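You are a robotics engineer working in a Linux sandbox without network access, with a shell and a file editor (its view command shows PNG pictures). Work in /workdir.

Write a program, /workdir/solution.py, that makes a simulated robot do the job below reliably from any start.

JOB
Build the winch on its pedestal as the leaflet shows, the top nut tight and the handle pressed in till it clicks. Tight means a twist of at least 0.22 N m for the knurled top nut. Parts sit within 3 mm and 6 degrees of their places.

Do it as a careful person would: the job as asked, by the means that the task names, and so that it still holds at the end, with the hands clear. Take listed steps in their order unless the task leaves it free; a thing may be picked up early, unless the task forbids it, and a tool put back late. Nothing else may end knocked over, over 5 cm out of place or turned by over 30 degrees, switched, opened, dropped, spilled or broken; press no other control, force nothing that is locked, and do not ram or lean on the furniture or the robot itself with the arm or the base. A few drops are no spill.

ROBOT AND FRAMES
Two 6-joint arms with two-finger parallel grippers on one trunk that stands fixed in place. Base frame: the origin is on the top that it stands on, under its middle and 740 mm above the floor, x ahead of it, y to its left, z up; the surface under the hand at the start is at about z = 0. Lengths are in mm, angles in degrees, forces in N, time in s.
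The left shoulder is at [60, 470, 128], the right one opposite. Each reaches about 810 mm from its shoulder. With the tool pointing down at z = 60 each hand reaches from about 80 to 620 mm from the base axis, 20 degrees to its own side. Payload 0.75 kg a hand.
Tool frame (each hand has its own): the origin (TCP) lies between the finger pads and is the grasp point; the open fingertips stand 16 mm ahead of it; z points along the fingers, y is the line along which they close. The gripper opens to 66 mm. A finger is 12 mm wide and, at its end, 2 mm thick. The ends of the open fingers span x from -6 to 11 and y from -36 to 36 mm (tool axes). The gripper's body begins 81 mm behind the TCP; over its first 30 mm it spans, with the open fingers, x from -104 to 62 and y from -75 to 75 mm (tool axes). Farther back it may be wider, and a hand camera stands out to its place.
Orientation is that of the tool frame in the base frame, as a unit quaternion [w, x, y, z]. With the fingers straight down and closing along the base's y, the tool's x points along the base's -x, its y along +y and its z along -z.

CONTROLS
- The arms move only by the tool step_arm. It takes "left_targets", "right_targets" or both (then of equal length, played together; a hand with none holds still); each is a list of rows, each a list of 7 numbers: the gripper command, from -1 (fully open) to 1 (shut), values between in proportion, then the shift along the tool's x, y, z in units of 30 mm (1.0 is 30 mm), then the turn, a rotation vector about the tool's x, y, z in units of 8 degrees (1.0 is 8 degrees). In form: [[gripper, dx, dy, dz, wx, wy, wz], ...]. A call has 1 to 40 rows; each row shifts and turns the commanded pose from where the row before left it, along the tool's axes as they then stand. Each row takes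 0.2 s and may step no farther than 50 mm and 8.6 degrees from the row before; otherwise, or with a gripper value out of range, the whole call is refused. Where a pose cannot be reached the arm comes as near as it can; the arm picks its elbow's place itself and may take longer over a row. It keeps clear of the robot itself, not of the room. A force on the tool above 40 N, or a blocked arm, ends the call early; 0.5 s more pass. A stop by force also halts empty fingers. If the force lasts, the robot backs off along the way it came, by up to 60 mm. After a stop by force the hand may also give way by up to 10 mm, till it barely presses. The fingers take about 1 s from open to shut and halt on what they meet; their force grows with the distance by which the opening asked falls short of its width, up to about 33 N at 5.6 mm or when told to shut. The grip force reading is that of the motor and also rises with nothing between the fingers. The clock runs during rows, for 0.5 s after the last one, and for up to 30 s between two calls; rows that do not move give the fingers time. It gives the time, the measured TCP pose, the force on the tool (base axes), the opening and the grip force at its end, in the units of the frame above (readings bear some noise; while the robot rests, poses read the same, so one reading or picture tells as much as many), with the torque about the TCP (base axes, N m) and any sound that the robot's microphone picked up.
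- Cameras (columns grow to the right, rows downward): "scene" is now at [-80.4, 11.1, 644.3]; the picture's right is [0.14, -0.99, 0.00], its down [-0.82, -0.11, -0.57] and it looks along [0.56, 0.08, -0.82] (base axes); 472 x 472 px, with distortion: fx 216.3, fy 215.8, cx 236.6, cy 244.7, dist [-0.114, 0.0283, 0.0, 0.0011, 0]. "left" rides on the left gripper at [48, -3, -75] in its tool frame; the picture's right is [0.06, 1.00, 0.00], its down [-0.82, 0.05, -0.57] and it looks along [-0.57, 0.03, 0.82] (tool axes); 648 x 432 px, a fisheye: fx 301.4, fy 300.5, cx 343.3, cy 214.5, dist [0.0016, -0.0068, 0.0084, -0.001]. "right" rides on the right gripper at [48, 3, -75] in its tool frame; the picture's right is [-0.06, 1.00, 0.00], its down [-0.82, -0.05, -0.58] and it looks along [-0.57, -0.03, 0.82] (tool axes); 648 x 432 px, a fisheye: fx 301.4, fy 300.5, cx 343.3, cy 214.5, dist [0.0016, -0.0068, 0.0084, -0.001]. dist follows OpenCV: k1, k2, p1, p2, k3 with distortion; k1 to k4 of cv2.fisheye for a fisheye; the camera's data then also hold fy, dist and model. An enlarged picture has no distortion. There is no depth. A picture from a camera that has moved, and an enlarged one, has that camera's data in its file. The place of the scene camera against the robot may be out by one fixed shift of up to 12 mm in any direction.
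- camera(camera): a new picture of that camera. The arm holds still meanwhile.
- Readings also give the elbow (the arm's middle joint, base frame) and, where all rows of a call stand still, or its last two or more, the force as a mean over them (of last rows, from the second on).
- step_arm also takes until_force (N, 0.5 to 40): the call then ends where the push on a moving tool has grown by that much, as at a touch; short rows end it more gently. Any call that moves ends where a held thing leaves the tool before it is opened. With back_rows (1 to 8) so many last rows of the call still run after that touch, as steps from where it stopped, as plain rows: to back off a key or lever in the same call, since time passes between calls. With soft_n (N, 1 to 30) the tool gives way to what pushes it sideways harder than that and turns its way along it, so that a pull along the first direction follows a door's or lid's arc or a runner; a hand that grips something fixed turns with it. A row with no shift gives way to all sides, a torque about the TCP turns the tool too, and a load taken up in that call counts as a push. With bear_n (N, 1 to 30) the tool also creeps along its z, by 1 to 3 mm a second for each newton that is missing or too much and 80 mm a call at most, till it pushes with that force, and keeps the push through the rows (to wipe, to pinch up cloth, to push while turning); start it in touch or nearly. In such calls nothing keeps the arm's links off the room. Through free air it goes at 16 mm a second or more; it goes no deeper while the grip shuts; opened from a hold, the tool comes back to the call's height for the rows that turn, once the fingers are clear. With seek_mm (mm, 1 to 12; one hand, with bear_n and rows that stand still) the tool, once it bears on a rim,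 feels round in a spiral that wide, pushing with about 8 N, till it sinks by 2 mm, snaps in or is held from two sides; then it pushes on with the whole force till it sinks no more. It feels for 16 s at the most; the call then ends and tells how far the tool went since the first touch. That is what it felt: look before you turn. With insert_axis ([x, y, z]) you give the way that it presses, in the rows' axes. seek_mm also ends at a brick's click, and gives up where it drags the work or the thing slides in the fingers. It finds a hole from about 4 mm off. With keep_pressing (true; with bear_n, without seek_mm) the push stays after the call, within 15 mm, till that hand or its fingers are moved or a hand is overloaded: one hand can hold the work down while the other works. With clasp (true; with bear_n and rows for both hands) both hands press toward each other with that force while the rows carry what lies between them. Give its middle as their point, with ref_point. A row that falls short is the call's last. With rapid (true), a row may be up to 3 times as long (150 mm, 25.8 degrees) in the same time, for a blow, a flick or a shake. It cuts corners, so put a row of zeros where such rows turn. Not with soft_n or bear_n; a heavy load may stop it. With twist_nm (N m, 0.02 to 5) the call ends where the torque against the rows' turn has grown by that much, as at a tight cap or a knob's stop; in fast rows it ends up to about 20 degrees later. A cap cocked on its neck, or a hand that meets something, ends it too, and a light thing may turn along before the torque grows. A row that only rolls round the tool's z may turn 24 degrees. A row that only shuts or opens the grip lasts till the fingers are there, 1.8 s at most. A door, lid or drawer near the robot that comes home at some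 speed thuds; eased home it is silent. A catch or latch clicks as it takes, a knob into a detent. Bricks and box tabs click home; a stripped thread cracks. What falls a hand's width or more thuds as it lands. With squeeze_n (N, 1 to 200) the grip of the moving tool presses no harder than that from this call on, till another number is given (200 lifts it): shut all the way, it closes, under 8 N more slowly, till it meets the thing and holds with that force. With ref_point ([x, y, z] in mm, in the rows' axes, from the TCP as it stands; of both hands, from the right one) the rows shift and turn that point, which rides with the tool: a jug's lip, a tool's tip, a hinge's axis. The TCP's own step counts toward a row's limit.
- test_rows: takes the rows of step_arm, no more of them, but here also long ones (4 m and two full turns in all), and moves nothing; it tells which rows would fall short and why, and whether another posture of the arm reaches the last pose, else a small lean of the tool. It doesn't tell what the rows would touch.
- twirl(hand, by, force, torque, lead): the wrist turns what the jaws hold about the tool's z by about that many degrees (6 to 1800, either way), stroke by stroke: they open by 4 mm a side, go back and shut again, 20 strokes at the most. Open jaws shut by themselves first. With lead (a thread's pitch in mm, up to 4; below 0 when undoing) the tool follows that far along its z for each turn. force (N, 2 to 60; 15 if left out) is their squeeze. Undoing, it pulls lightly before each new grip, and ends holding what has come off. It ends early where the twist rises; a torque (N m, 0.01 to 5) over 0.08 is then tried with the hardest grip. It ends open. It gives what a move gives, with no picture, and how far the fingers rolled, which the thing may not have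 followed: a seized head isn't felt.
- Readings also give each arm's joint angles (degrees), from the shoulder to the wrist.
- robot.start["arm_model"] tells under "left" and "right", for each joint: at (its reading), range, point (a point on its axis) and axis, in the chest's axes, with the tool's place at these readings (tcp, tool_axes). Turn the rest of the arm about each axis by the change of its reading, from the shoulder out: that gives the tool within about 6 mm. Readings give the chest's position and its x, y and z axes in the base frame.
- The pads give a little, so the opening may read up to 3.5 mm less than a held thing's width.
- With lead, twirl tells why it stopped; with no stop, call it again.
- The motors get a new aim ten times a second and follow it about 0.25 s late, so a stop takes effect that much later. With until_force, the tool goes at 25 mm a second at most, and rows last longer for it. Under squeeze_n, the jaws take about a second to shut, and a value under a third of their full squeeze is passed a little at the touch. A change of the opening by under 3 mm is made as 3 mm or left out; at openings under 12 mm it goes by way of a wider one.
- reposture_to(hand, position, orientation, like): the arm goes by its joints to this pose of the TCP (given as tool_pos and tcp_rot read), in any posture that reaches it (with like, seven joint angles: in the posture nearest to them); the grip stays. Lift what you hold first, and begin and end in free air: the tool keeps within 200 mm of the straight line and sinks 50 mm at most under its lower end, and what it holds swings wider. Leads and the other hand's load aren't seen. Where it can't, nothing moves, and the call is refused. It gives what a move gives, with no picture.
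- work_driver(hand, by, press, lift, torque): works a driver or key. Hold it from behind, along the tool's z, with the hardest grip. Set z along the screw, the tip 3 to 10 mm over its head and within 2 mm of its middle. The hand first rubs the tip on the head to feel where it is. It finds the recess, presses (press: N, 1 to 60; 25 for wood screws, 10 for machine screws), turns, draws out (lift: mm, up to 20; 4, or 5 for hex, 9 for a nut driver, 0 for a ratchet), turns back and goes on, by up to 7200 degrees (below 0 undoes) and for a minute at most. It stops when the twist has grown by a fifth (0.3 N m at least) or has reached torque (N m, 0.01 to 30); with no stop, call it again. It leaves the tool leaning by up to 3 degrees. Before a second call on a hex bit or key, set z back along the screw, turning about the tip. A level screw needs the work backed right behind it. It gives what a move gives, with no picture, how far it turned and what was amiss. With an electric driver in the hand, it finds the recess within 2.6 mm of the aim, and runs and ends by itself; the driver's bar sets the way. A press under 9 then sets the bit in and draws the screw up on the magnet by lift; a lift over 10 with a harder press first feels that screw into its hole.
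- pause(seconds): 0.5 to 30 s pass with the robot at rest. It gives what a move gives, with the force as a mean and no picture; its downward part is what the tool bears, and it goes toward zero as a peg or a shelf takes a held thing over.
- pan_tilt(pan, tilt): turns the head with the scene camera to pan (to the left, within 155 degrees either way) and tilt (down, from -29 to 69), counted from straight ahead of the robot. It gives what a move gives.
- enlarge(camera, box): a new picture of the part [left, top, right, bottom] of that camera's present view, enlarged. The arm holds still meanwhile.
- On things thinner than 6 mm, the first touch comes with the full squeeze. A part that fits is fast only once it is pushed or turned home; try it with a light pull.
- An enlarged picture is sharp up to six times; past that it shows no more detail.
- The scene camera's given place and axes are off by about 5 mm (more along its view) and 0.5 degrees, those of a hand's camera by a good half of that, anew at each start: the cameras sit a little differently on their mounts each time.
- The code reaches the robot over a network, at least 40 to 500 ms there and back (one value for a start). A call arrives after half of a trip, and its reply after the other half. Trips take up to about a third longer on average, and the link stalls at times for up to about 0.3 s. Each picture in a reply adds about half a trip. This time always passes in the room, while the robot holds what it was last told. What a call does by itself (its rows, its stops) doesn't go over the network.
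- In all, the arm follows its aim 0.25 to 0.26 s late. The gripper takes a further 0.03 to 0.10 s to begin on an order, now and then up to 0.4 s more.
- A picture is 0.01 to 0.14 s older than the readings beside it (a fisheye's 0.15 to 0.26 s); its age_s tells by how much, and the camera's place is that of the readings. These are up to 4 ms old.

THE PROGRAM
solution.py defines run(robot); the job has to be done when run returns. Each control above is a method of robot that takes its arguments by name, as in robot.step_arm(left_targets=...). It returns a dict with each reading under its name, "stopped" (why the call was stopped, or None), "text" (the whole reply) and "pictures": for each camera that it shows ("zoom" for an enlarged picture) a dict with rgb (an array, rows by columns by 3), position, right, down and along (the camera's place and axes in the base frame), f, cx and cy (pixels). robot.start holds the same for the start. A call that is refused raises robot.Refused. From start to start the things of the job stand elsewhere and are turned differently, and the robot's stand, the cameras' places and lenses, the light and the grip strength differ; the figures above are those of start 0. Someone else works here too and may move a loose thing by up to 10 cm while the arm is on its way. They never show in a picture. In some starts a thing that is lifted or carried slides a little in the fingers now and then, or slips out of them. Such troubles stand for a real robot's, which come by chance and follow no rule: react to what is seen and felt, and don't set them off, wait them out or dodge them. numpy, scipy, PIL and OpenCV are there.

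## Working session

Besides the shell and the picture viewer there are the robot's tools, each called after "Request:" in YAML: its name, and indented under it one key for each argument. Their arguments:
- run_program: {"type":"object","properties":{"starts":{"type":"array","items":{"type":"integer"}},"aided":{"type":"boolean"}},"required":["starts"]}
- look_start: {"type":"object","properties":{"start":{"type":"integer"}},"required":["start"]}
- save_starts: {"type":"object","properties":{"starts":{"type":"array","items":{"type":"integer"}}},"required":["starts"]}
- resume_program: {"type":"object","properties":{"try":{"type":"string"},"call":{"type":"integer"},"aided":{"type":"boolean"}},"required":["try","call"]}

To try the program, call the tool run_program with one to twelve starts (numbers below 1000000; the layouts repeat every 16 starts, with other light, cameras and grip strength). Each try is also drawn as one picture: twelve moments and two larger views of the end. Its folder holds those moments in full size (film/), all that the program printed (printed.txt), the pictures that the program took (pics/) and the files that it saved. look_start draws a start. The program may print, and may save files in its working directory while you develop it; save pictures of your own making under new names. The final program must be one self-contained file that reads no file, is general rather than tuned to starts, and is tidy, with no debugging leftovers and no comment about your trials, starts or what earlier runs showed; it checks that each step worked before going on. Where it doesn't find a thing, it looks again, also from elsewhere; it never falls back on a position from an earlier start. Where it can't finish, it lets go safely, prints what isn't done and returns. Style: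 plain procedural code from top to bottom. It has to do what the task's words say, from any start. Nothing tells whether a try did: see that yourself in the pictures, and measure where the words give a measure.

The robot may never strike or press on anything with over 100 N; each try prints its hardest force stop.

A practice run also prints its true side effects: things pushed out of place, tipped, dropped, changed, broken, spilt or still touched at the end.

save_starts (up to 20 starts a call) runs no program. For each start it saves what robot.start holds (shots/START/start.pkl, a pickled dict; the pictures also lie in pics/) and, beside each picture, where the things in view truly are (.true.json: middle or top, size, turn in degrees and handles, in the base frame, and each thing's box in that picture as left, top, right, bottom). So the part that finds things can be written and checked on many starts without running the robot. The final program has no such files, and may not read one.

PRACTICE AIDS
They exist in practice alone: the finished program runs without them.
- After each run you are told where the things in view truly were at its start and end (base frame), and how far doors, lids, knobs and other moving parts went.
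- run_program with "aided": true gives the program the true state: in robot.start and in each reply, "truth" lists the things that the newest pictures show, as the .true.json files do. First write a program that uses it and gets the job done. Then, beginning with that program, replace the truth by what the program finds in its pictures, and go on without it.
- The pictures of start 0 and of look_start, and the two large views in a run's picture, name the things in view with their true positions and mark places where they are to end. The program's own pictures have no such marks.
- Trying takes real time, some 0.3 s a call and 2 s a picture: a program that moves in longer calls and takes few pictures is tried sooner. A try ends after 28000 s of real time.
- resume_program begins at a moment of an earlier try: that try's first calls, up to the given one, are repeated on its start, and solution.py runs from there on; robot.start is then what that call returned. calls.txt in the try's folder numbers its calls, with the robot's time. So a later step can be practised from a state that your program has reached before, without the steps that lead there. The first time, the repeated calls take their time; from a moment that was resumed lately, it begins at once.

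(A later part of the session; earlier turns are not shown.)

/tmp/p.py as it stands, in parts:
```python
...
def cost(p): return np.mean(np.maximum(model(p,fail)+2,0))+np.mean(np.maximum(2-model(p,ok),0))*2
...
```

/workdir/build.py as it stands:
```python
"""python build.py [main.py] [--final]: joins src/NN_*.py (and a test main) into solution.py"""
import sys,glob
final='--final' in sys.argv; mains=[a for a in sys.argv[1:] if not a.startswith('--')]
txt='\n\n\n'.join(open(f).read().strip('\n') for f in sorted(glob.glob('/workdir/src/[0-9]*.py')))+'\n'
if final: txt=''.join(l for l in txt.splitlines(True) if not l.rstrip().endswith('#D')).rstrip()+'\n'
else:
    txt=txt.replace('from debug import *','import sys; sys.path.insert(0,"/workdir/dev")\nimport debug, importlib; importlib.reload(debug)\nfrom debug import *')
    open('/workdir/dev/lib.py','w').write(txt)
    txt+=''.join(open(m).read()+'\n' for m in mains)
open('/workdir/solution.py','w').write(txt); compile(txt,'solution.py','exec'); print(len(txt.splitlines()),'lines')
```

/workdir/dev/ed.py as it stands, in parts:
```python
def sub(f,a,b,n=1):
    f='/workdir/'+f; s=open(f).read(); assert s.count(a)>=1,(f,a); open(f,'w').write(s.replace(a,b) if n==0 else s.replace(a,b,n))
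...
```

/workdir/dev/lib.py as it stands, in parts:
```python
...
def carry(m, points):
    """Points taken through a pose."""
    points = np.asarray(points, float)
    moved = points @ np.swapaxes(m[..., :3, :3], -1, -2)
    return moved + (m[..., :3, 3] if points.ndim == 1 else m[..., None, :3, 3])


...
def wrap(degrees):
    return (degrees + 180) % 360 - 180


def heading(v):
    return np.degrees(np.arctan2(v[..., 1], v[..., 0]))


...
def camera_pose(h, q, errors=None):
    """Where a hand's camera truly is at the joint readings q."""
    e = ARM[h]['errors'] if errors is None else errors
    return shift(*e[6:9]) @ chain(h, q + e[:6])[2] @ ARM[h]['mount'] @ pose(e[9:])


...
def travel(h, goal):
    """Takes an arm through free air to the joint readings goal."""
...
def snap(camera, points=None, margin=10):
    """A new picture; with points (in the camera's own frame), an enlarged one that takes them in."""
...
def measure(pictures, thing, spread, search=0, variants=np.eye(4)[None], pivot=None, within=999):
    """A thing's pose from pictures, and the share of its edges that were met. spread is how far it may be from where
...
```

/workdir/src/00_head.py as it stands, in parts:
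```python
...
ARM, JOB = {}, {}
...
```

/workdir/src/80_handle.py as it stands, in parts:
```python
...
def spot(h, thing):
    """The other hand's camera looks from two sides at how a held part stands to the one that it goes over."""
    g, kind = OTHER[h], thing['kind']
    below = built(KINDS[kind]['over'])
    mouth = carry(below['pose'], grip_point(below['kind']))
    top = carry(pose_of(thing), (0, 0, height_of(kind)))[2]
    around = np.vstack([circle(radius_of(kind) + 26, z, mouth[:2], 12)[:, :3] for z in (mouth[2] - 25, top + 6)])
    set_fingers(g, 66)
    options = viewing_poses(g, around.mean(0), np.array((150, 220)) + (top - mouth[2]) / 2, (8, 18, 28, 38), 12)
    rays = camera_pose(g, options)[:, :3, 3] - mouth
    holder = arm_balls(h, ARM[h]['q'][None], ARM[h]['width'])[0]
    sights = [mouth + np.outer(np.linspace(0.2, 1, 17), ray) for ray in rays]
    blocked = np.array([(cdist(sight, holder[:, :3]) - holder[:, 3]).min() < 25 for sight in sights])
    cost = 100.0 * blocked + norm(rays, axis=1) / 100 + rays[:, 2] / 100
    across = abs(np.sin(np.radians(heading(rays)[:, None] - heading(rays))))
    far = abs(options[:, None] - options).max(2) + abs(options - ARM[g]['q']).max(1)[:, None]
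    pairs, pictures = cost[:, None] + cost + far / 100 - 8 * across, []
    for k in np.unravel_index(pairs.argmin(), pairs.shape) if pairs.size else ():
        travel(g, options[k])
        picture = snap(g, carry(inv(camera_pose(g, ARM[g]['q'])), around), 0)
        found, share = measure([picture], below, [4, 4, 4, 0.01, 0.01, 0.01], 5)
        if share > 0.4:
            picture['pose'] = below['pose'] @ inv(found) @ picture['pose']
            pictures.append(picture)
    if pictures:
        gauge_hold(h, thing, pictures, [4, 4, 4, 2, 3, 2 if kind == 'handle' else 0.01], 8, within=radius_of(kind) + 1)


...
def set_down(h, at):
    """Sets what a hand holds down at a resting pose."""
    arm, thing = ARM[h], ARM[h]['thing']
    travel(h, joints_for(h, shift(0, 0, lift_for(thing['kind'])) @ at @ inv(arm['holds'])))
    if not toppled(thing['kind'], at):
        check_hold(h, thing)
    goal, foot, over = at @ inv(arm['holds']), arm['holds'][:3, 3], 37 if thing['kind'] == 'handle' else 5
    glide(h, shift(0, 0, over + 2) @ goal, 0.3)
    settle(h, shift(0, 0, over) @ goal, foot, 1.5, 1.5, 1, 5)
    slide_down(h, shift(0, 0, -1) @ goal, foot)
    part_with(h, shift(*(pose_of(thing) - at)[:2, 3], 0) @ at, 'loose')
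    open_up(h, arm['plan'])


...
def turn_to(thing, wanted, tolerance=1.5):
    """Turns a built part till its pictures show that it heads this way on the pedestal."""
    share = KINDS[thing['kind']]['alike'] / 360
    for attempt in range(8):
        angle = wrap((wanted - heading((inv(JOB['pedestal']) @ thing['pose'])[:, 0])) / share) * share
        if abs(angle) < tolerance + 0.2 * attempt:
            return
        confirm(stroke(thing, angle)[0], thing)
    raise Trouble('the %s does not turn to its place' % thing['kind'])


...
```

```bash
cd /workdir; cat src/30_paths.py src/20_arm.py
```

```text
# ---------------------------------------------------------------- keeping clear
# An obstacle is an upright rounded block: x, y, turn, half length, half width, rounding, top.

def block(x, y, radius, top, turn=0, length=0, width=0):
    return [x, y, turn, length, width, radius, top]


def hand_balls(width):
    """Balls (x, y, z, radius) that stand for a gripper with its fingers this far apart."""
    balls = []
    for z in (16, 10, 3, -5, -14, -24, -34, -45):
        k = (16 - z) / 61
        for x in np.linspace(-2.5 - 23.5 * k, 8.5 + 20.5 * k, 3 + int(4 * k)):
            balls += [(x, s * (width / 2 + t), z, 0) for s in (-1, 1) for t in (0, 2.5 + 21.5 * k)]
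    balls += [(x, s * (width / 2 + t), -58, 0) for x in (-19, 0, 19) for s in (-1, 1) for t in (0, 12, 24)]
    balls += [(x, y, z, 0) for x, z in ((19, -70), (0, -70), (-19, -70), (30, -94), (-30, -94))
              for y in np.linspace(-75, 75, 13)]
    balls += [(x, y, z, 0) for x, z in ((-87, -90), (-95, -93), (-104, -113), (-68, -130), (-70, -97), (-50, -100))
              for y in (-22, -7, 7, 22)]
    balls += [(x, y, z, 0) for x, z in ((54, -70), (63, -83), (50, -93), (41, -80)) for y in (-11, 0, 11)]
    balls += [(0, y, -115, 33) for y in (-15, 15)] + [(0, 0, z, 36) for z in (-145, -175, -200, -225)]
    return np.array(balls, float)


def distances(balls, obstacles):
    """How far each ball is from the nearest obstacle."""
    o = np.array(obstacles, float).reshape(-1, 7)
    flat = balls.reshape(-1, 4)
    near = flat[:, 2] - flat[:, 3]
    for x, y, turn, length, width, radius, top in o:
        size = np.hypot(length, width) + radius + 80
        k = np.flatnonzero((abs(flat[:, 0] - x) < size) & (abs(flat[:, 1] - y) < size) & (flat[:, 2] < top + 80))
        local = abs((flat[k, :2] - (x, y)) @ about(2, turn)[:2, :2])
        side = norm(np.maximum(local - (length, width), 0), axis=1) - radius
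        above = flat[k, 2] - top
        apart = np.where((side > 0) & (above > 0), np.hypot(side, above), np.maximum(side, above))
        near[k] = np.minimum(near[k], apart - flat[k, 3])
    return near.reshape(balls.shape[:-1])


def arm_balls(h, q, width, load=None):
    """The balls of a hand, of what it holds and of its forearm, at a stack of joint readings."""
    own = hand_balls(width) if load is None else np.vstack([hand_balls(width), load])
    elbow, wrist, _ = chain(h, q + ARM[h]['errors'][:6])
    forearm = np.stack([elbow[:, :3, 3] * k + wrist[:, :3, 3] * (1 - k) for k in np.linspace(0.15, 1, 6)], 1)
    centres = np.concatenate([carry(hand_pose(h, q), own[:, :3]), forearm + ARM[h]['errors'][6:9]], 1)
    radii = np.broadcast_to(np.r_[own[:, 3], [42] * 6], centres.shape[:2])
    return np.dstack([centres, radii])


def present_balls(h):
    return arm_balls(h, ARM[h]['q'][None], ARM[h]['width'], ARM[h]['load'])[0]


def clearance(h, q, width, obstacles, load=None, tips=0, theirs=None):
    """The least distance of an arm from the obstacles, the top and the other arm, for a stack of joint readings.
    The fingers' ends count as so much (tips) farther off; theirs are the other arm's balls, if not its present ones."""
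    q = np.atleast_2d(q)
    clear = np.full(len(q), -99.0)
    ok = joint_room(q) > -10
    if ok.any():
        balls = arm_balls(h, q[ok], width, load)
        apart = distances(balls, obstacles)
        own = hand_balls(width)
        apart[:, :len(own)] += tips * np.clip((own[:, 2] + 20) / 30, 0, 1)
        clear[ok] = apart.min(1)
    theirs = present_balls(OTHER[h]) if theirs is None else theirs
    if ok.any() and len(theirs):
        theirs = np.vstack([theirs[theirs[:, 3] > 0], theirs[::3]])
        mine = np.concatenate([balls[:, ::3], balls[:, -12:]], 1)
        between = cdist(mine[..., :3].reshape(-1, 3), theirs[:, :3]) - theirs[:, 3] - mine[..., 3].reshape(-1, 1)
        clear[ok] = np.minimum(clear[ok], between.reshape(len(mine), -1).min(1) - 20)
    return clear


def risen(h, q, height):
    """A way straight up by this height, drawn in toward the shoulder where the arm's reach ends."""
    start = hand_pose(h, q)
    inward = SHOULDER[h][:2] - start[:2, 3]
    way, drawn = [], 0
    for up in np.arange(20, height + 10, 20):
        pulls = drawn + np.arange(0, 45, 4.0)
        x, y = np.outer(inward / norm(inward), pulls)
        options = joints_for(h, shift(x, y, up) @ start)
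        good = (joint_room(options) > min(1, joint_room(q) - 1)) & (abs(options - q).max(1) < 90)
        if not good.any():
            break
        q, drawn = options[good.argmax()], pulls[good.argmax()]
        way.append(q)
    return way


def escape(h, q, obstacles):
    """A way from the joint readings q out into free air, each step toward the most room."""
    arm = ARM[h]
    way, clear = [q], clearance(h, q, arm['width'], obstacles, arm['load'])[0]
    while clear < FREE_AIR + 4 and len(way) < 20:
        options = joints_for(h, shift(*ESCAPE_STEPS.T) @ hand_pose(h, way[-1]))
        good = (joint_room(options) > min(1, joint_room(q) - 1)) & (abs(options - way[-1]).max(1) < 25)
        clears = np.where(good, clearance(h, options, arm['width'], obstacles, arm['load']), -99)
        best = (clears + 0.25 * ESCAPE_STEPS[:, 2]).argmax()
        if clears[best] < clear - 0.5:
            break
        way.append(options[best])
        clear = clears[best]
    return way


def through(knots):
    return [q for a, b in zip(knots, knots[1:]) for q in np.linspace(a, b, 3 + int(abs(b - a).max() / 2.5))[1:]]


def detour(h, ends, clear_of, wanted):
    """The shortest way between two postures that keeps a wanted clearance, by way of one more posture for each: for
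    choice straight above it, else above the other with the same roll of the wrist, else one round about."""
    random, knots, costs = np.random.default_rng(0), [], []
    aboves = [np.array([q] + risen(h, q, 320)[1::2]) for q in ends]
    for q, above, other in zip(ends, aboves, aboves[::-1]):
        around = above[random.integers(len(above), size=70)]
        around = around + random.normal(size=(70, 6)) * np.linspace(3, 35, 70)[:, None]
        options = np.vstack([above, np.insert(other[:, :5], 5, q[5], axis=1),
                             np.clip(around, JOINT_RANGE[0] + 5, JOINT_RANGE[1] - 5)])
        good = (clear_of(options) >= wanted) & (joint_room(options) > min(1, joint_room(q) - 1))
        knots.append(options[good])
        costs.append((norm(options - q, axis=1) + np.repeat((0, 20, 50), (len(above), len(other), 70)))[good])
    cost = costs[0][:, None] + cdist(*knots) + costs[1]
    for attempt in range(120 if cost.size else 0):
        i, j = np.unravel_index(cost.argmin(), cost.shape)
        if np.isinf(cost[i, j]):
            break
        stops = [ends[0], knots[0][i], knots[1][j], ends[1]]
        cost[i] += 8
        cost[:, j] += 8
        for leg, blocked in ((0, np.s_[i]), (2, np.s_[:, j]), (1, np.s_[i, j])):
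            if clear_of(through(stops[leg:leg + 2])).min() < wanted:
                cost[blocked] = np.inf
                break
        else:
            return through(stops)
    return None


def route(h, goal, obstacles):
    """A clear way to the joint readings goal: straight, or else out into free air, round about and in again."""
    arm = ARM[h]

    def clear_of(way):
        return clearance(h, np.array(way), arm['width'], obstacles, arm['load'])
    way = through([arm['q'], goal])
    hands = hand_pose(h, np.array(way))[:, :3, 3]
    wanted = [clear_of(q) - 2 + 0.25 * norm(hands - hand_pose(h, q)[:3, 3], axis=1) for q in (arm['q'], goal)]
    if (clear_of(way) > np.minimum(FREE_AIR, np.min(wanted, 0))).all():
        return way
    out, back = escape(h, arm['q'], obstacles), escape(h, goal, obstacles)
    for wanted in (FREE_AIR, 14):
        way = detour(h, (out[-1], back[-1]), clear_of, min(wanted, clear_of([out[-1], back[-1]]).min() - 2))
        if way:
            return out[1:] + way + back[-2::-1]
    raise Trouble('no clear way for the %s arm' % h)


def travel(h, goal):
    """Takes an arm through free air to the joint readings goal."""
    arm = ARM[h]
    if arm['adrift']:
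        reposture(h, arm['aim'])
    stopped = follow(h, route(h, goal, all_obstacles()), 0.7 if arm['load'] is not None else 1.0, 3)
    if stopped:
        raise Trouble('the %s arm was stopped on its way: %s' % (h, stopped))


def park(h):
    if abs(ARM[h]['q'] - PARK_POSTURE).max() > 5:
        travel(h, PARK_POSTURE)


# ---------------------------------------------------------------- the arms' kinematics

def chain(h, q):
    """The elbow, wrist and tool frames at joint angles q."""
    q = np.asarray(q, float)
    s = TURN_SIGN[h]
    elbow = shift(*SHOULDER[h]) @ about(2, s * q[..., 0]) @ about(1, q[..., 1]) @ shift(*UPPER_ARM)
    wrist = elbow @ about(1, q[..., 2]) @ shift(0, 0, FOREARM)
    tool = wrist @ about(2, s * q[..., 3]) @ about(1, q[..., 4]) @ about(2, s * q[..., 5])
    return elbow, wrist, tool @ shift(0, 0, HAND_LENGTH)


def solve_chain(h, tool):
    """The joint angles of a tool frame; not-a-number beyond the reach."""
    s = TURN_SIGN[h]
    w = tool[..., :3, 3] - HAND_LENGTH * tool[..., :3, 2] - SHOULDER[h]
    upper, offset = norm(UPPER_ARM), np.degrees(np.arctan2(UPPER_ARM[0], UPPER_ARM[2]))
    d = norm(w, axis=-1)
    with np.errstate(invalid='ignore'):
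        at_shoulder = np.degrees(np.arccos((upper ** 2 + d ** 2 - FOREARM ** 2) / (2 * upper * d)))
        at_elbow = np.degrees(np.arccos((upper ** 2 + FOREARM ** 2 - d ** 2) / (2 * upper * FOREARM)))
    lift = np.degrees(np.arccos(w[..., 2] / d)) - at_shoulder - offset
    bend = 180 - at_elbow + offset
    m = about(1, -lift - bend) @ about(2, -heading(w)) @ tool
    return np.stack([s * heading(w), lift, bend, s * heading(m[..., :2, 2]), lean_of(m),
                     s * heading(m[..., 2, :2] * [-1, 1])], -1)


def camera_pose(h, q, errors=None):
    """Where a hand's camera truly is at the joint readings q."""
    e = ARM[h]['errors'] if errors is None else errors
    return shift(*e[6:9]) @ chain(h, q + e[:6])[2] @ ARM[h]['mount'] @ pose(e[9:])


def hand_pose(h, q=None):
    """Where the fingers truly are, now or at the joint readings q."""
    return camera_pose(h, ARM[h]['q'] if q is None else q) @ inv(ARM[h]['eye'])


def joints_for(h, hand):
    """The joint readings at which the fingers truly are at this pose."""
    e = ARM[h]['errors']
    tool = shift(*-e[6:9]) @ hand @ ARM[h]['eye'] @ inv(ARM[h]['mount'] @ pose(e[9:]))
    return solve_chain(h, tool) - e[:6]


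def joint_room(q):
    """The degrees left to the nearest joint limit, or till the wrist is over the shoulder; below zero out of reach."""
    lift, bend = np.radians(q[..., 1]), np.radians(q[..., 2])
    outward = UPPER_ARM[0] * np.cos(lift) + UPPER_ARM[2] * np.sin(lift) + FOREARM * np.sin(lift + bend)
    room = np.minimum(q - JOINT_RANGE[0], JOINT_RANGE[1] - q).min(-1)
    return np.nan_to_num(np.minimum(room, (outward - 70) / 4), nan=-90)


def droop(h, q):
    """How far each joint's command lies from its reading at rest, and the friction's play about that."""
    elbow, wrist, tool = chain(h, q + np.eye(7, 6, -1))
    heights = [elbow[:, 2, 3], wrist[:, 2, 3], carry(tool, (-15, 0, -105))[:, 2], carry(tool, (3, 0, 15))[:, 2]]
    energy = np.r_[LINK_WEIGHTS, ARM[h]['weight']] @ heights
    sag = SOFTNESS * (energy[1:] - energy[0])
    return sag, PLAY[0] + PLAY[1] * abs(sag)


# ---------------------------------------------------------------- moving

def take_readings(reply):
    JOB['clicked'] |= bool(re.search('heard:.*(click|snap)', reply['text']))
    for h, arm in ARM.items():
        tool = shift(*reply[h + '_tool_pos'])
        tool[:3, :3] = Rotation.from_quat(np.roll(reply[h + '_tcp_rot'], -1)).as_matrix()
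        arm['q'] = solve_chain(h, tool)
        if joint_room(arm['q']) < -20:
            arm['q'] = np.delete(reply[h + '_joint angles'], 2)
        arm['tool'] = tool
        arm['width'], arm['force'] = reply[h + '_grip_width'], np.array(reply[h + '_force'])
        arm['reply'] = reply  #D


def play(h, aims, **options):
    """Commands a list of joint angles, one a row. Returns why the arm stopped, or None."""
    arm = ARM[h]
    for first in range(0, len(aims), 40):
        part = [arm['aim']] + list(aims[first:first + 40])
        tools = chain(h, part)[2]
        steps = [six_of(inv(a) @ b) / [30, 30, 30, 8, 8, 8] for a, b in zip(tools, tools[1:])]
        rows = [[arm['grip']] + np.where(abs(step) < 1e-9, 0, step).tolist() for step in steps]
        reply = JOB['robot'].step_arm(**{h + '_targets': rows}, **options)
        arm['aim'] = part[-1]
        take_readings(reply)
        note_call(h, reply)  #D
        stopped = reply['stopped'] or ('out of reach' if 'out of reach' in reply['text'] else None)
        if stopped:
            arm['aim'], arm['adrift'] = arm['q'] + droop(h, arm['q'])[0], True
        if arm['thing'] and ('left the tool' in reply['text'] or arm['width'] < 3):
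            kind = arm['thing']['kind']
            part_with(h, pose_of(arm['thing']), 'lost')
            raise Trouble('the %s slipped out' % kind)
        if stopped:
            return stopped
    return None


def spaced(h, way, pace=1.0):
    """Rows along a way of joint angles, each within what a row may step."""
    way = np.array(way)
    fine = np.vstack([way[:1]] + [np.linspace(a, b, 13)[1:] for a, b in zip(way, way[1:])])
    tools = chain(h, fine)[2]
    far = norm(np.diff(tools[:, :3, 3], axis=0), axis=1)
    turned = np.degrees(norm(np.diff(tools[:, :3, :3], axis=0), axis=(1, 2))) / np.sqrt(2)
    cost = np.max([far / 42, turned / 7.5, abs(np.diff(fine, axis=0)).max(1) / 12], 0) / pace
    total = np.r_[0, np.cumsum(cost + 1e-9)]
    marks = np.linspace(0, total[-1], int(total[-1]) + 2)[1:]
    return list(np.stack([np.interp(marks, total, column) for column in fine.T], 1))


def follow(h, way, pace=1.0, wait=2, **options):
    """Leads the joints' readings along a way, allowing for sag and friction. At the end each joint is aimed at the
    middle of its play, where it does not creep."""
    arm = ARM[h]
    bias = np.clip(arm['bias'], -1, 1)
    aims, last = [arm['aim']], arm['q']
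    for q in way:
        sag, slack = droop(h, q)
        aims.append(q + sag + bias + slack * np.clip((q - last) / 0.3, -1, 1))
        last = q
    stopped = play(h, spaced(h, aims, pace) + aims[-1:] * wait + [last + sag + bias], **options)
    lag = aims[-1] - arm['q'] - sag
    arm['bias'] = bias / 2 if stopped else np.clip(bias, lag - slack, lag + slack)
    return stopped


def line(h, start, goal):
    """The joint readings along a straight move of the hand."""
    change = gap(start, goal)
    count = 1 + int(max(norm(change[:3]) / 12, norm(change[3:]) / 5))
    return joints_for(h, np.array([nudged(start, change * k / count) for k in range(1, count + 1)]))


def glide(h, goal, pace=0.5, wait=2):
    way = line(h, hand_pose(h), goal)
    if joint_room(way).min() < -3:
        raise Trouble('the %s arm cannot reach' % h)
    return follow(h, way, pace, wait)


def withdraw(h, goal):
    """Draws the hand back toward a pose, as far as the arm reaches."""
    way = line(h, hand_pose(h), goal)
    way = way[:np.r_[joint_room(way) < min(-3, joint_room(ARM[h]['q']) - 1), True].argmax()]
    if len(way):
        follow(h, way, 0.3)


def creep(h, goal, point, tolerance):
    """One small correction toward a hand pose. Friction and the motors' jitter make every joint that moves
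    miss a little, so only those move that are worth it; the others are aimed at the middle of their play."""
    arm = ARM[h]
    q = arm['q']
    sag, slack = droop(h, q)
    miss, effect = slopes(lambda x: gap(goal, hand_pose(h, x), point) / tolerance, q)
    best = None
    for moving in JOINT_SETS:
        part = effect * moving
        change = -np.linalg.solve(part.T @ part + 0.3 * np.eye(6), part.T @ miss)
        cost = norm(miss + effect @ change) ** 2 + norm(part * JITTER) ** 2
        if best is None or cost < best[0]:
            best = cost, change
    rest = q + best[1] + sag + arm['bias']
    aim = rest + slack * np.sign(best[1].round(4))
    stopped = play(h, spaced(h, [arm['aim'], aim], 0.25) + [aim] * 2 + [rest])
    lag, moved = aim - arm['q'] - sag, arm['q'] - q
    bias = np.where(abs(moved) > 0.08, 0.5 * (arm['bias'] + lag - slack * np.sign(moved)), arm['bias'])
    arm['bias'] = np.clip(bias, lag - slack, lag + slack)
    note_creep(h, best[1], moved, arm['bias'])  #D
    return stopped


def settle(h, goal, point=(0, 0, 0), across=0.5, up=1.0, turn=0.8, tries=12):
    """Brings a point of the hand to its place at this pose. Tells whether it got within the tolerances."""
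    tolerance = np.array([across, across, up, turn, turn, turn])
    for attempt in range(tries + 1):
        miss = gap(goal, hand_pose(h), point) / tolerance
        note_settle(h, attempt, miss * tolerance)  #D
        if max(norm(miss[:2]), abs(miss[2:]).max()) < 1 + 0.6 * attempt / tries:
            return True
        if attempt == tries or creep(h, goal, point, tolerance):
            return False


def set_fingers(h, width):
    """Opens the fingers to a width; at 0 they shut on what is between them."""
    arm = ARM[h]
    grip = float(np.clip(1 - width / 33, -1, 1))
    if grip != arm['grip']:
        arm['grip'] = grip
        play(h, [arm['aim']] * 2)


def reposture(h, q):
    """Goes by the robot's own joint move, after which the commanded pose is known exactly."""
    tool = chain(h, q)[2]
    take_readings(JOB['robot'].reposture_to(
        hand=h, position=tool[:3, 3].tolist(), like=np.insert(q, 2, 0).tolist(),
        orientation=np.roll(Rotation.from_matrix(tool[:3, :3]).as_quat(), 1).tolist()))
    ARM[h].update(aim=np.array(q, float), adrift=False)
```

```bash
cd /workdir; cp -r src /tmp/src_ctx16_a; cat > /tmp/e1.py <<'EOF'
import sys
sys.path.insert(0,'dev')
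from ed import *
sub('src/80_handle.py', """    pairs, pictures = cost[:, None] + cost + far / 100 - 8 * across, []
    for k in np.unravel_index(pairs.argmin(), pairs.shape) if pairs.size else ():
        travel(g, options[k])
        picture = snap(g, carry(inv(camera_pose(g, ARM[g]['q'])), around), 0)
        found, share = measure([picture], below, [4, 4, 4, 0.01, 0.01, 0.01], 5)
        if share > 0.4:
            picture['pose'] = below['pose'] @ inv(found) @ picture['pose']
            pictures.append(picture)
""", """    pairs, visited, pictures = cost[:, None] + cost + far / 100 - 8 * across, [], []
    for attempt in range(6 if pairs.size else 0):
        k = pairs[visited[0]].argmin() if visited else pairs.min(1).argmin()
        try:
            travel(g, options[k])
        except Trouble:
            pairs[k] = pairs[:, k] = np.inf
            continue
        visited.append(k)
        picture = snap(g, carry(inv(camera_pose(g, ARM[g]['q'])), around), 0)
        found, share = measure([picture], below, [4, 4, 4, 0.01, 0.01, 0.01], 5)
        if share > 0.4:
            picture['pose'] = below['pose'] @ inv(found) @ picture['pose']
            pictures.append(picture)
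        if len(visited) == 2:
            break
""")
sub('src/80_handle.py', """    goal, foot, over = at @ inv(arm['holds']), arm['holds'][:3, 3], 37 if thing['kind'] == 'handle' else 5
""", """    goal, foot, over = at @ inv(arm['holds']), arm['holds'][:3, 3], {'handle': 37, 'spindle': 42}.get(thing['kind'], 5)
""")
sub('src/80_handle.py', """    for attempt in range(8):
        angle = wrap((wanted - heading((inv(JOB['pedestal']) @ thing['pose'])[:, 0])) / share) * share
        if abs(angle) < tolerance + 0.2 * attempt:""", """    for attempt in range(12):
        angle = wrap((wanted - heading((inv(JOB['pedestal']) @ thing['pose'])[:, 0])) / share) * share
        if abs(angle) < tolerance + 0.12 * attempt:""")
EOF
cat dev/ed.py; python /tmp/e1.py; diff -r src /tmp/src_ctx16_a; cat src/70_plan.py
```

```text
def sub(f,a,b,n=1):
    f='/workdir/'+f; s=open(f).read(); assert s.count(a)>=1,(f,a); open(f,'w').write(s.replace(a,b) if n==0 else s.replace(a,b,n))
def cut(f,a,b,new):
    """replace from marker a up to marker b (or the end)"""
    f='/workdir/'+f; s=open(f).read(); i=s.index(a); j=s.index(b,i+1) if b else len(s); open(f,'w').write(s[:i]+new+s[j:])
diff -r src/80_handle.py /tmp/src_ctx16_a/80_handle.py
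181,189c181,183
<     pairs, visited, pictures = cost[:, None] + cost + far / 100 - 8 * across, [], []
<     for attempt in range(6 if pairs.size else 0):
<         k = pairs[visited[0]].argmin() if visited else pairs.min(1).argmin()
<         try:
<             travel(g, options[k])
<         except Trouble:
<             pairs[k] = pairs[:, k] = np.inf
<             continue
<         visited.append(k)
---
>     pairs, pictures = cost[:, None] + cost + far / 100 - 8 * across, []
>     for k in np.unravel_index(pairs.argmin(), pairs.shape) if pairs.size else ():
>         travel(g, options[k])
195,196d188
<         if len(visited) == 2:
<             break
307c299
<     goal, foot, over = at @ inv(arm['holds']), arm['holds'][:3, 3], {'handle': 37, 'spindle': 42}.get(thing['kind'], 5)
---
>     goal, foot, over = at @ inv(arm['holds']), arm['holds'][:3, 3], 37 if thing['kind'] == 'handle' else 5
379c371
<     for attempt in range(12):
---
>     for attempt in range(8):
381c373
<         if abs(angle) < tolerance + 0.12 * attempt:
---
>         if abs(angle) < tolerance + 0.2 * attempt:
# ---------------------------------------------------------------- choosing grips

def grip_pose(kind, lean, turn, side=0, lying=False):
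    """The hand's pose in a part's frame: the camera side toward the heading turn, the fingers leaning that way, and
    the middle of as much pad as reaches over the part on the part's axis. The handle's bar may be taken from a side.
    A lying part is taken farther down its length, and with the fingers' ends no deeper than its underside."""
    hand = about(1, -lean) @ about(0, 180)
    if kind == 'drum':
        return shift(0, 0, 59) @ about(2, turn) @ hand @ shift(-3, 0, -7)
    if kind == 'knob':
        return shift(KNOB, 0, 74) @ about(2, turn) @ hand @ shift(-3, 0, -9.5)
    u, v = combined(np.linspace(0, 1, 21), np.linspace(0, 1, 33))
    pad = np.c_[(1 - u) * (1 - v), u * (1 - v), u * v, (1 - u) * v] @ PAD
    pad = carry(hand, np.insert(pad, 1, 0, axis=1))
    lowest, bite = pad[:, 2].min(), min(height_of(kind) - 2, 19) if lying else KINDS[kind]['bite']
    middle = np.average(pad[:, 0], weights=(pad[:, 2] < lowest + bite) * (1 - v))
    if lying:
        deepest = (pad[:, 0] * np.sign(lean)).max() - (3 if kind == 'pawl' else radius_of(kind) - 1)
        middle = np.sign(lean) * max(middle * np.sign(lean), deepest)
    top = shift(*grip_point(kind))
    if kind == 'handle':
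        top = top @ about(1, -4.5) @ about(0, side) @ shift(0, 0, 6.5)
    return top @ about(2, turn) @ shift(-middle, 0, -bite - lowest) @ hand


def new_grip(kind, at, width, dislike, skews=(0,), draw=None):
    """A grip: the hand's pose on the part, the part's width there, how much less it is liked than the best, and by how
    much the part may lie askew to it, for the shutting fingers to turn. The fingers give so much when they let go, and
    come and go from above, or else along themselves, draw times as far."""
    return dict(grip=at, width=width, opening=min(width + 11 + max(skews) / 6, 66), dislike=dislike, skews=skews,
                give=30 if kind == 'handle' else 10, draw=draw or {'drum': 1.5, 'handle': 1}.get(kind))


def grips_for(kind, leans=None):
    """The grips with which a kind of part is put in."""
    shape = KINDS[kind]
    leans = leans or shape['leans']
    grips = [new_grip(kind, grip_pose(kind, lean, turn, side), BAR_THICKNESS if side else shape['width'],
                      leans.index(lean) * min(0.5, 4 / len(leans)), draw=(kind == 'handle') / np.cos(np.radians(lean)))
             for lean in leans for turn in shape.get('turns', (0,))
             for side in ((0, 90, -90) if kind == 'handle' else (0,))]
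    if kind == 'handle':
        hand, knob = hand_balls(shape['width'] + 11), part_balls(kind)[-6:]
        grips = [grip for grip in grips
                 if (cdist(knob[:, :3], carry(grip['grip'], hand[:, :3])) - hand[:, 3]).min() > 25]
    return grips


def grips_lying(kind, leans):
    """The grips for a part that has toppled."""
    shape = KINDS[kind]
    skews = (0, -4, 4, -8, 8, -12, 12, -16, 16) if kind == 'pawl' else (0, -3, 3)
    return [new_grip(kind, grip_pose(kind, lean, turn, lying=True), shape['width'], 0, skews, 1)
            for lean in leans for turn in shape.get('turns', (0,))]


def grips_endwise(kind):
    """The grips that take a toppled part by its two ends; a small one also with the very corners of the fingers."""
    spots = ((-3, 0), (0.5, 0), (-1, 4), (-1, -4)) if kind in ('pin', 'pawl') else ((radius_of(kind) - 10, 0),)
    hand = about(1, -90) @ about(2, -90) @ shift(-3, 0, -16)
    length = height_of(kind)
    return [new_grip(kind, about(2, turn) @ shift(x, y, length / 2) @ hand, length, 2 + 4 * (k > 0), draw=1)
            for turn in (range(0, 360, 15) if KINDS[kind].get('alike') == 360 else (0,))
            for k, (x, y) in enumerate(spots) if length < 40]


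def grips_inverted(kind):
    """The grips for a part that lies upside down: across it, or across its wall where it is too wide."""
    shape = KINDS[kind]
    aside, deeper, width = shape.get('wall', (0, 0, shape['width']))
    return [new_grip(kind, upturned(kind) @ shift(0, side * aside, -deeper) @ grip_pose(kind, lean, turn),
                     width, abs(lean) / 15, draw=1)
            for lean in (0, 15, -15, 30, -30) for turn in shape.get('turns', (0,))
            for side in ((1, -1) if aside else (1,))]


def grips_to_move(kind, at):
    """The grips with which a kind of part can be carried from this pose to a better place."""
    if inverted(kind, at):
        return grips_inverted(kind)
    if toppled(kind, at) and kind != 'drum':
        shaft = [new_grip(kind, shift(4 * np.sign(lean), 0, -down) @ grip_pose(kind, lean, 0, lying=True),
                          16, 2, draw=1)
                 for lean in (60, -60, 90, -90, 120, -120) for down in (35, 65) if kind == 'spindle']
        return grips_lying(kind, RIGHTING_LEANS + (75, -75, 90, -90, 105, -105)) + grips_endwise(kind) + shaft
    grips = grips_for(kind, None if kind == 'drum' else ALL_LEANS)
    if kind == 'gear':
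        return [dict(grip, skews=(0, -7.5, 7.5)) for grip in grips]
    if kind == 'pawl':
        grips += [new_grip(kind, shift(-3, 0, 0) @ grip_pose(kind, lean, turn), 8, 1 + abs(lean) / 20,
                           (0, -15, 15, -30, 30))
                  for lean in ALL_LEANS for turn in (0, 180)]
    if kind == 'handle':
        grips += [new_grip(kind, grip_pose('knob', lean, side * (90 + askew)), 30, 2)
                  for lean in range(-135, 136, 15) for side in (-1, 1) for askew in (0, -15, 15, -30, 30)]
    return grips


def disliked(h, grip):
    """How much less a grip is liked than the best, the more so for having failed at this step."""
    failures = sum(h == plan['hand'] and np.allclose(grip['grip'], plan['grip']) for plan in JOB['tried'])
    return grip['dislike'] + 6 * failures


def backed_off(grip, hand, distance):
    """A gripping pose drawn back along the way by which the fingers come and go."""
    return hand @ shift(0, 0, -distance * grip['draw']) if grip['draw'] else shift(0, 0, distance) @ hand


def lift_for(kind):
    return {'spindle': 55, 'handle': 35}.get(kind, 25)


def ease(h, hands, width, obstacles, theirs=()):
    """How well an arm does at each row of hand poses: by the clearance and the joints' room, or below zero."""
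    q = joints_for(h, hands)
    room = np.minimum(joint_room(q), (q[..., 2] - 22) / 2).min(1)
    score = np.full(len(q), -99.0)
    ok = (np.nan_to_num(room, nan=-1) > 2) & (np.ptp(q, axis=1).max(1) < 90)
    if ok.any():
        clear = clearance(h, q[ok].reshape(-1, 6), width, obstacles, tips=4, theirs=theirs).reshape(ok.sum(), -1).min(1)
        merit = np.minimum(clear, 12) + np.interp(room[ok], (2, 6, 20), (0, 2.5, 5))
        score[ok] = np.where(clear > JOB['margin'], merit, clear - 50)
    return score


def less(score, dislike):
    """Scores lowered, yet so that what can be done stays above zero."""
    return np.where(score > 0, np.maximum(score - dislike, 0.1), score)


def best_of(plans):
    return max(filter(None, plans), key=lambda plan: plan['score'], default=None)


def gripping(thing, at, grip):
    """The hand's pose for a grip on a part at this pose, raised a little where the fingers' ends would meet what the
    part lies on."""
    hands = at @ grip['grip']
    ends = carry(hands, hand_balls(grip['opening'])[:12, :3])
    apart = distances(np.insert(ends, 3, 0, axis=-1), all_obstacles(thing)).min(-1)
    return shift(0, 0, np.clip(0.5 - apart, 0, 2 if toppled(thing['kind'], at.reshape(-1, 4, 4)[0]) else 4)) @ hands


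def pick_option(h, thing, at, grip):
    """The best way to take a part that lies at this pose with a given grip: the score, and the turn into a like
    pose that the part has to be given in thought."""
    kind = thing['kind']
    turns, skews = combined(like_turns(kind, 10), grip['skews'])
    spins = about(2, turns + skews)
    if toppled(kind, at) and kind in EITHER_WAY_UP:
        spins, skews = np.vstack([spins, upturned(kind) @ spins]), np.tile(skews, 2)
    hands = gripping(thing, at @ spins, grip)
    way = [backed_off(grip, hands, d) for d in (0, 15, 35)] + [shift(0, 0, lift_for(kind)) @ hands]
    score = ease(h, np.stack(way, 1), grip['opening'], all_obstacles(thing))
    score = less(score, abs(skews) / 12 + 8 * abs(hands[:, 2, 1]))
    return score.max(), spins[score.argmax()]


def built(kind):
    """The topmost part of a kind on the pedestal."""
    things = [thing for thing in [JOB['base']] + JOB['things'] if thing['kind'] == kind and thing['state'] == 'built']
    return max(things, key=lambda thing: thing['pose'][2, 3])


def seat_of(step):
    x, y, z, turn = step['seat']
    return built(step['on'])['pose'] @ shift(x, y, z) @ about(2, turn)


def press_option(h, thing, at, holder_q):
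    """The best pose, and its score, in which an arm's shut fingers stand on the head of the handle at this pose
    while the other arm holds its bar."""
    leans, turns = combined((0, 15, -15, 30, -30, 42), np.arange(0, 360, 20))
    head = at @ shift(0, 0, height_of('handle'))
    hands = head @ about(2, turns) @ about(1, -leans) @ about(0, 180) @ shift(-3, 0, -16)
    obstacles = all_obstacles(thing) + [b for b in part_blocks('handle', at) if norm(b[:2] - at[:2, 3]) > 40]
    score = ease(h, np.stack([shift(0, 0, z) @ hands for z in (0, 30)], 1), 0, obstacles,
                 arm_balls(OTHER[h], holder_q[None], 20)[0]) - abs(leans) / 8
    return score.max(), hands[score.argmax()]


def place_option(h, thing, step, grip):
    """The best way to put a part in with a given grip: the score, the turn on its seat, and how high to let go."""
    kind = thing['kind']
    obstacles = all_obstacles(thing)
    spins = np.arange(-180, 180, 15) if kind == 'handle' else like_turns(kind)
    seats = seat_of(step) @ about(2, spins)
    hands = seats @ grip['grip']
    score, release = np.full(len(hands), -99.0), np.zeros(len(hands))
    for height in step['release']:
        todo = np.flatnonzero(score < 0)
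        if len(todo):
            heights = np.linspace(height, step['clear'] + 14, 2 + int(step['clear'] / 30))
            way = [shift(0, 0, z) @ hands[todo] for z in heights]
            way.append(backed_off(grip, way[0], 30))
            score[todo] = ease(h, np.stack(way, 1), grip['width'] + grip['give'] - 4, obstacles)
            release[todo] = height
    for k in np.flatnonzero(score > 0) if kind == 'handle' else ():
        pressing = press_option(OTHER[h], thing, seats[k], joints_for(h, hands[k]))[0]
        score[k] = max(score[k] + pressing - abs(spins[k]) / 30, 1) if pressing > 0 else -1
    score = less(score, 0.2 * release)
    return score.max(), spins[score.argmax()], release[score.argmax()]


def place_options(thing, step):
    """All the ways in which a hand can put a part in."""
    options = []
    for h, grip in itertools.product(HANDS, grips_for(thing['kind'])):
        score, spin, release = place_option(h, thing, step, grip)
        if score > 0:
            options.append(dict(grip, hand=h, score=score - disliked(h, grip), seat_spin=spin, release=release))
    return options


def direct_plan(thing, at, places):
    """The best way to take a part from this pose and put it in with one and the same grip."""
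    picks = [(place, *pick_option(place['hand'], thing, at, place)) for place in places]
    return best_of(dict(place, thing=thing, score=place['score'] + score, ease=score, spin=spin)
                   for place, score, spin in picks if score > 0)


def takings_of(thing):
    """All the ways in which a hand can take a part from where it lies, the best first."""
    picks = [(h, grip, *pick_option(h, thing, thing['pose'], grip))
             for grip in grips_to_move(thing['kind'], thing['pose']) for h in HANDS]
    return sorted((dict(grip, thing=thing, hand=h, spin=spin, ease=score, score=score - disliked(h, grip))
                   for h, grip, score, spin in picks if score > 0), key=lambda taking: -taking['score'])


def free_places(thing, upright):
    """Resting poses for a part in the open, upright or on its side, those within easy reach of both hands first."""
    kind, at = thing['kind'], thing['pose']
    rests = about(2, np.arange(0, KINDS[kind].get('alike', 1), 45))
    if kind == 'handle':
        rests = np.vstack([rests @ shift(-BALANCE, 0, 16) @ about(0, roll)
                           for roll in (90, -90) if roll * at[2, 1] > -45])
    elif not upright:
        lying = squared(kind, at) if toppled(kind, at) and kind != 'pawl' else about(0, 90)
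        rests = grounded(kind, about(2, np.arange(0, 360, 45)) @ shift(*-carry(lying, middle_of(kind))) @ lying)
    x, y, way = combined(range(140, 520, 25), range(-300, 480, 25), range(len(rests)))
    poses, balls = shift(x, y, 0) @ rests[way], part_balls(kind)[::2]
    high = np.insert(carry(shift(0, 0, 1e4) @ poses, balls[:, :3]), 3, balls[:, 3], axis=2)
    free = distances(high, [b[:6] + [2e4] for b in all_obstacles(thing)]).min(1)
    merit = np.minimum(free, 70) - 0.25 * np.max([norm(np.c_[x, y] - SHOULDER[h][:2], axis=1) for h in HANDS], 0)
    order, chosen = np.argsort(-merit, kind='stable'), []
    for k in order[free[order] > 12]:
        if all(np.hypot(x[k] - x[j], y[k] - y[j]) > 45 or way[k] != way[j] for j in chosen):
            chosen.append(k)
        if len(chosen) >= 25 * len(rests):
            break
    return poses[chosen]


def relay_plan(thing, places, least, upright=True):
    """The best way to set a part down in the open, where a hand can take it again and bring it to one of some places,
    if any are given; both times with some least ease. A part held by its two ends cannot be stood up."""
    raising, plans = upright and toppled(thing['kind'], thing['pose']), []
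    takings = [taking for taking in takings_of(thing)
               if taking['ease'] > least and not (raising and abs(taking['grip'][2, 1]) > 0.9)]
    for at in free_places(thing, upright) if takings else ():
        onward = direct_plan(thing, at, places) if places else dict(score=0, ease=99)
        for taking in takings if onward and onward['ease'] > least else ():
            score, spin = pick_option(taking['hand'], thing, at, dict(taking, skews=(0,)) if upright else taking)
            if score > 0:
                plans.append(dict(taking, score=2 * taking['score'] + score + onward['score'], relay=at @ spin))
                break
        if len(plans) >= 8:
            break
    return best_of(plans)


def turnover_plan(thing):
    """The best way to turn a part over: one hand holds it out, the other takes it from behind and sets it down."""
    kind, obstacles, plans = thing['kind'], all_obstacles(thing), []
    x, z, way, lean, spin = combined((260, 340), (300, 380), (-30, 0, 30), (65, 90, 115), range(0, 360, 30))

    def ease_at(h, grip, poses):
        way = [poses @ grip['grip'] @ shift(0, 0, -back) for back in (0, 45)]
        return ease(h, np.stack(way, 1), grip['opening'], obstacles)

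    def fingers(grip):
        return carry(grip['grip'], hand_balls(grip['opening'])[:, :3])
    onwards = [dict(grip, grip=about(2, turn) @ grip['grip'], draw=1, spin=np.eye(4))
               for grip in grips_for(kind, (0, 15, -15)) for turn in like_turns(kind, 45)]
    for taking in takings_of(thing):
        h = taking['hand']
        meetings = shift(x, 0, z) @ about(2, way + 90 * TURN_SIGN[h]) @ about(1, lean) @ about(2, spin)
        giving = ease_at(h, taking, meetings)
        best = np.argsort(-giving)[:60]
        for onward in onwards:
            room = cdist(fingers(taking), fingers(onward)).min()
            score = np.minimum(giving[best], ease_at(OTHER[h], onward, meetings[best])) if room > 12 else np.zeros(1)
            if score.max() > 0:
                plans.append(dict(taking, score=taking['score'] + score.max() + min(room, 20) / 2, onward=onward,
                                  meeting=meetings[best[score.argmax()]]))
        if len(plans) >= 20:
            break
    plan = best_of(plans)
    for at in free_places(thing, True) if plan else ():
        score, spin = pick_option(OTHER[plan['hand']], thing, at, plan['onward'])
        if score > 8:
            return dict(plan, relay=at @ spin)
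    return None


def unblocking_plan(thing):
    """The best way to set aside a loose part that keeps the hands from this one."""
    plans, points = [], carry(thing['pose'], part_balls(thing['kind'])[:, :3])
    for other in JOB['things']:
        near = cdist(points, carry(other['pose'], part_balls(other['kind'])[:, :3])).min() < 60
        if near and other is not thing and other['state'] == 'loose':
            other['state'] = 'lost'
            freed = takings_of(thing)
            other['state'] = 'loose'
            plans.append(freed and relay_plan(other, None, 0, other['kind'] != 'spindle'))
    return best_of(plans)


def stroke_plan(thing, angle):
    """The grip with which a built part can be turned farthest toward an angle in one stroke, and how far."""
    kind, plans = thing['kind'], []
    spins = np.sign(angle) * np.arange(0, 360, 10)
    wanted = int(np.ceil(min(abs(angle), 130) / 10))
    for h, grip in itertools.product(HANDS, grips_for(kind)[:1 if kind == 'drum' else None]):
        hands = thing['pose'] @ about(2, spins) @ grip['grip']
        score = ease(h, np.stack([hands, backed_off(grip, hands, 30)], 1), grip['opening'], all_obstacles(thing))
        q = joints_for(h, hands)
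        score[(abs(q - np.roll(q, 1, 0)).max(1) > 28) | (abs(q[:, 5]) > 160)] = -1
        for start in range(36 if kind in ('drum', 'nut') else 1):
            ahead = np.minimum.accumulate(np.roll(score, -start)[:wanted + 1])
            count = (ahead > 0).sum() - 1
            if count > 0:
                plans.append(dict(grip, hand=h, score=3 * count + ahead[count] - disliked(h, grip),
                                  spin=about(2, spins[start]), angle=np.sign(angle) * min(abs(angle), 10 * count)))
    if not plans:
        raise Trouble('no way to turn the %s' % kind)
    return best_of(plans)
```

```bash
cd /workdir; python build.py; (time OMP_NUM_THREADS=1 python dev/dry.py 0 3) 2>&1 | tail -15 & (time OMP_NUM_THREADS=1 python dev/dry.py 0 6) 2>&1 | tail -15; wait
```

```text
2740 lines
3 done 20 t 1340 cpu 45 relays ['pawl'] []

real	0m45.983s
user	0m44.545s
sys	0m0.784s
6 done 20 t 1353 cpu 69 relays ['pawl', 'pawl'] []

real	1m10.142s
user	1m8.753s
sys	0m0.837s
```

```bash
cd /workdir; python build.py --final; python dev/lint.py; cp solution.py /tmp/final_054.py; free -m
```

```text
2696 lines
unused ['run']
pedestal_edges unused {'picture'} undefined  shadows 
finger_edges unused {'eye'} undefined  shadows 
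long []
blank runs 0 lines 2696
               total        used        free      shared  buff/cache   available
Mem:            3984         470        3150          13         660        3514
Swap:              0           0           0
```

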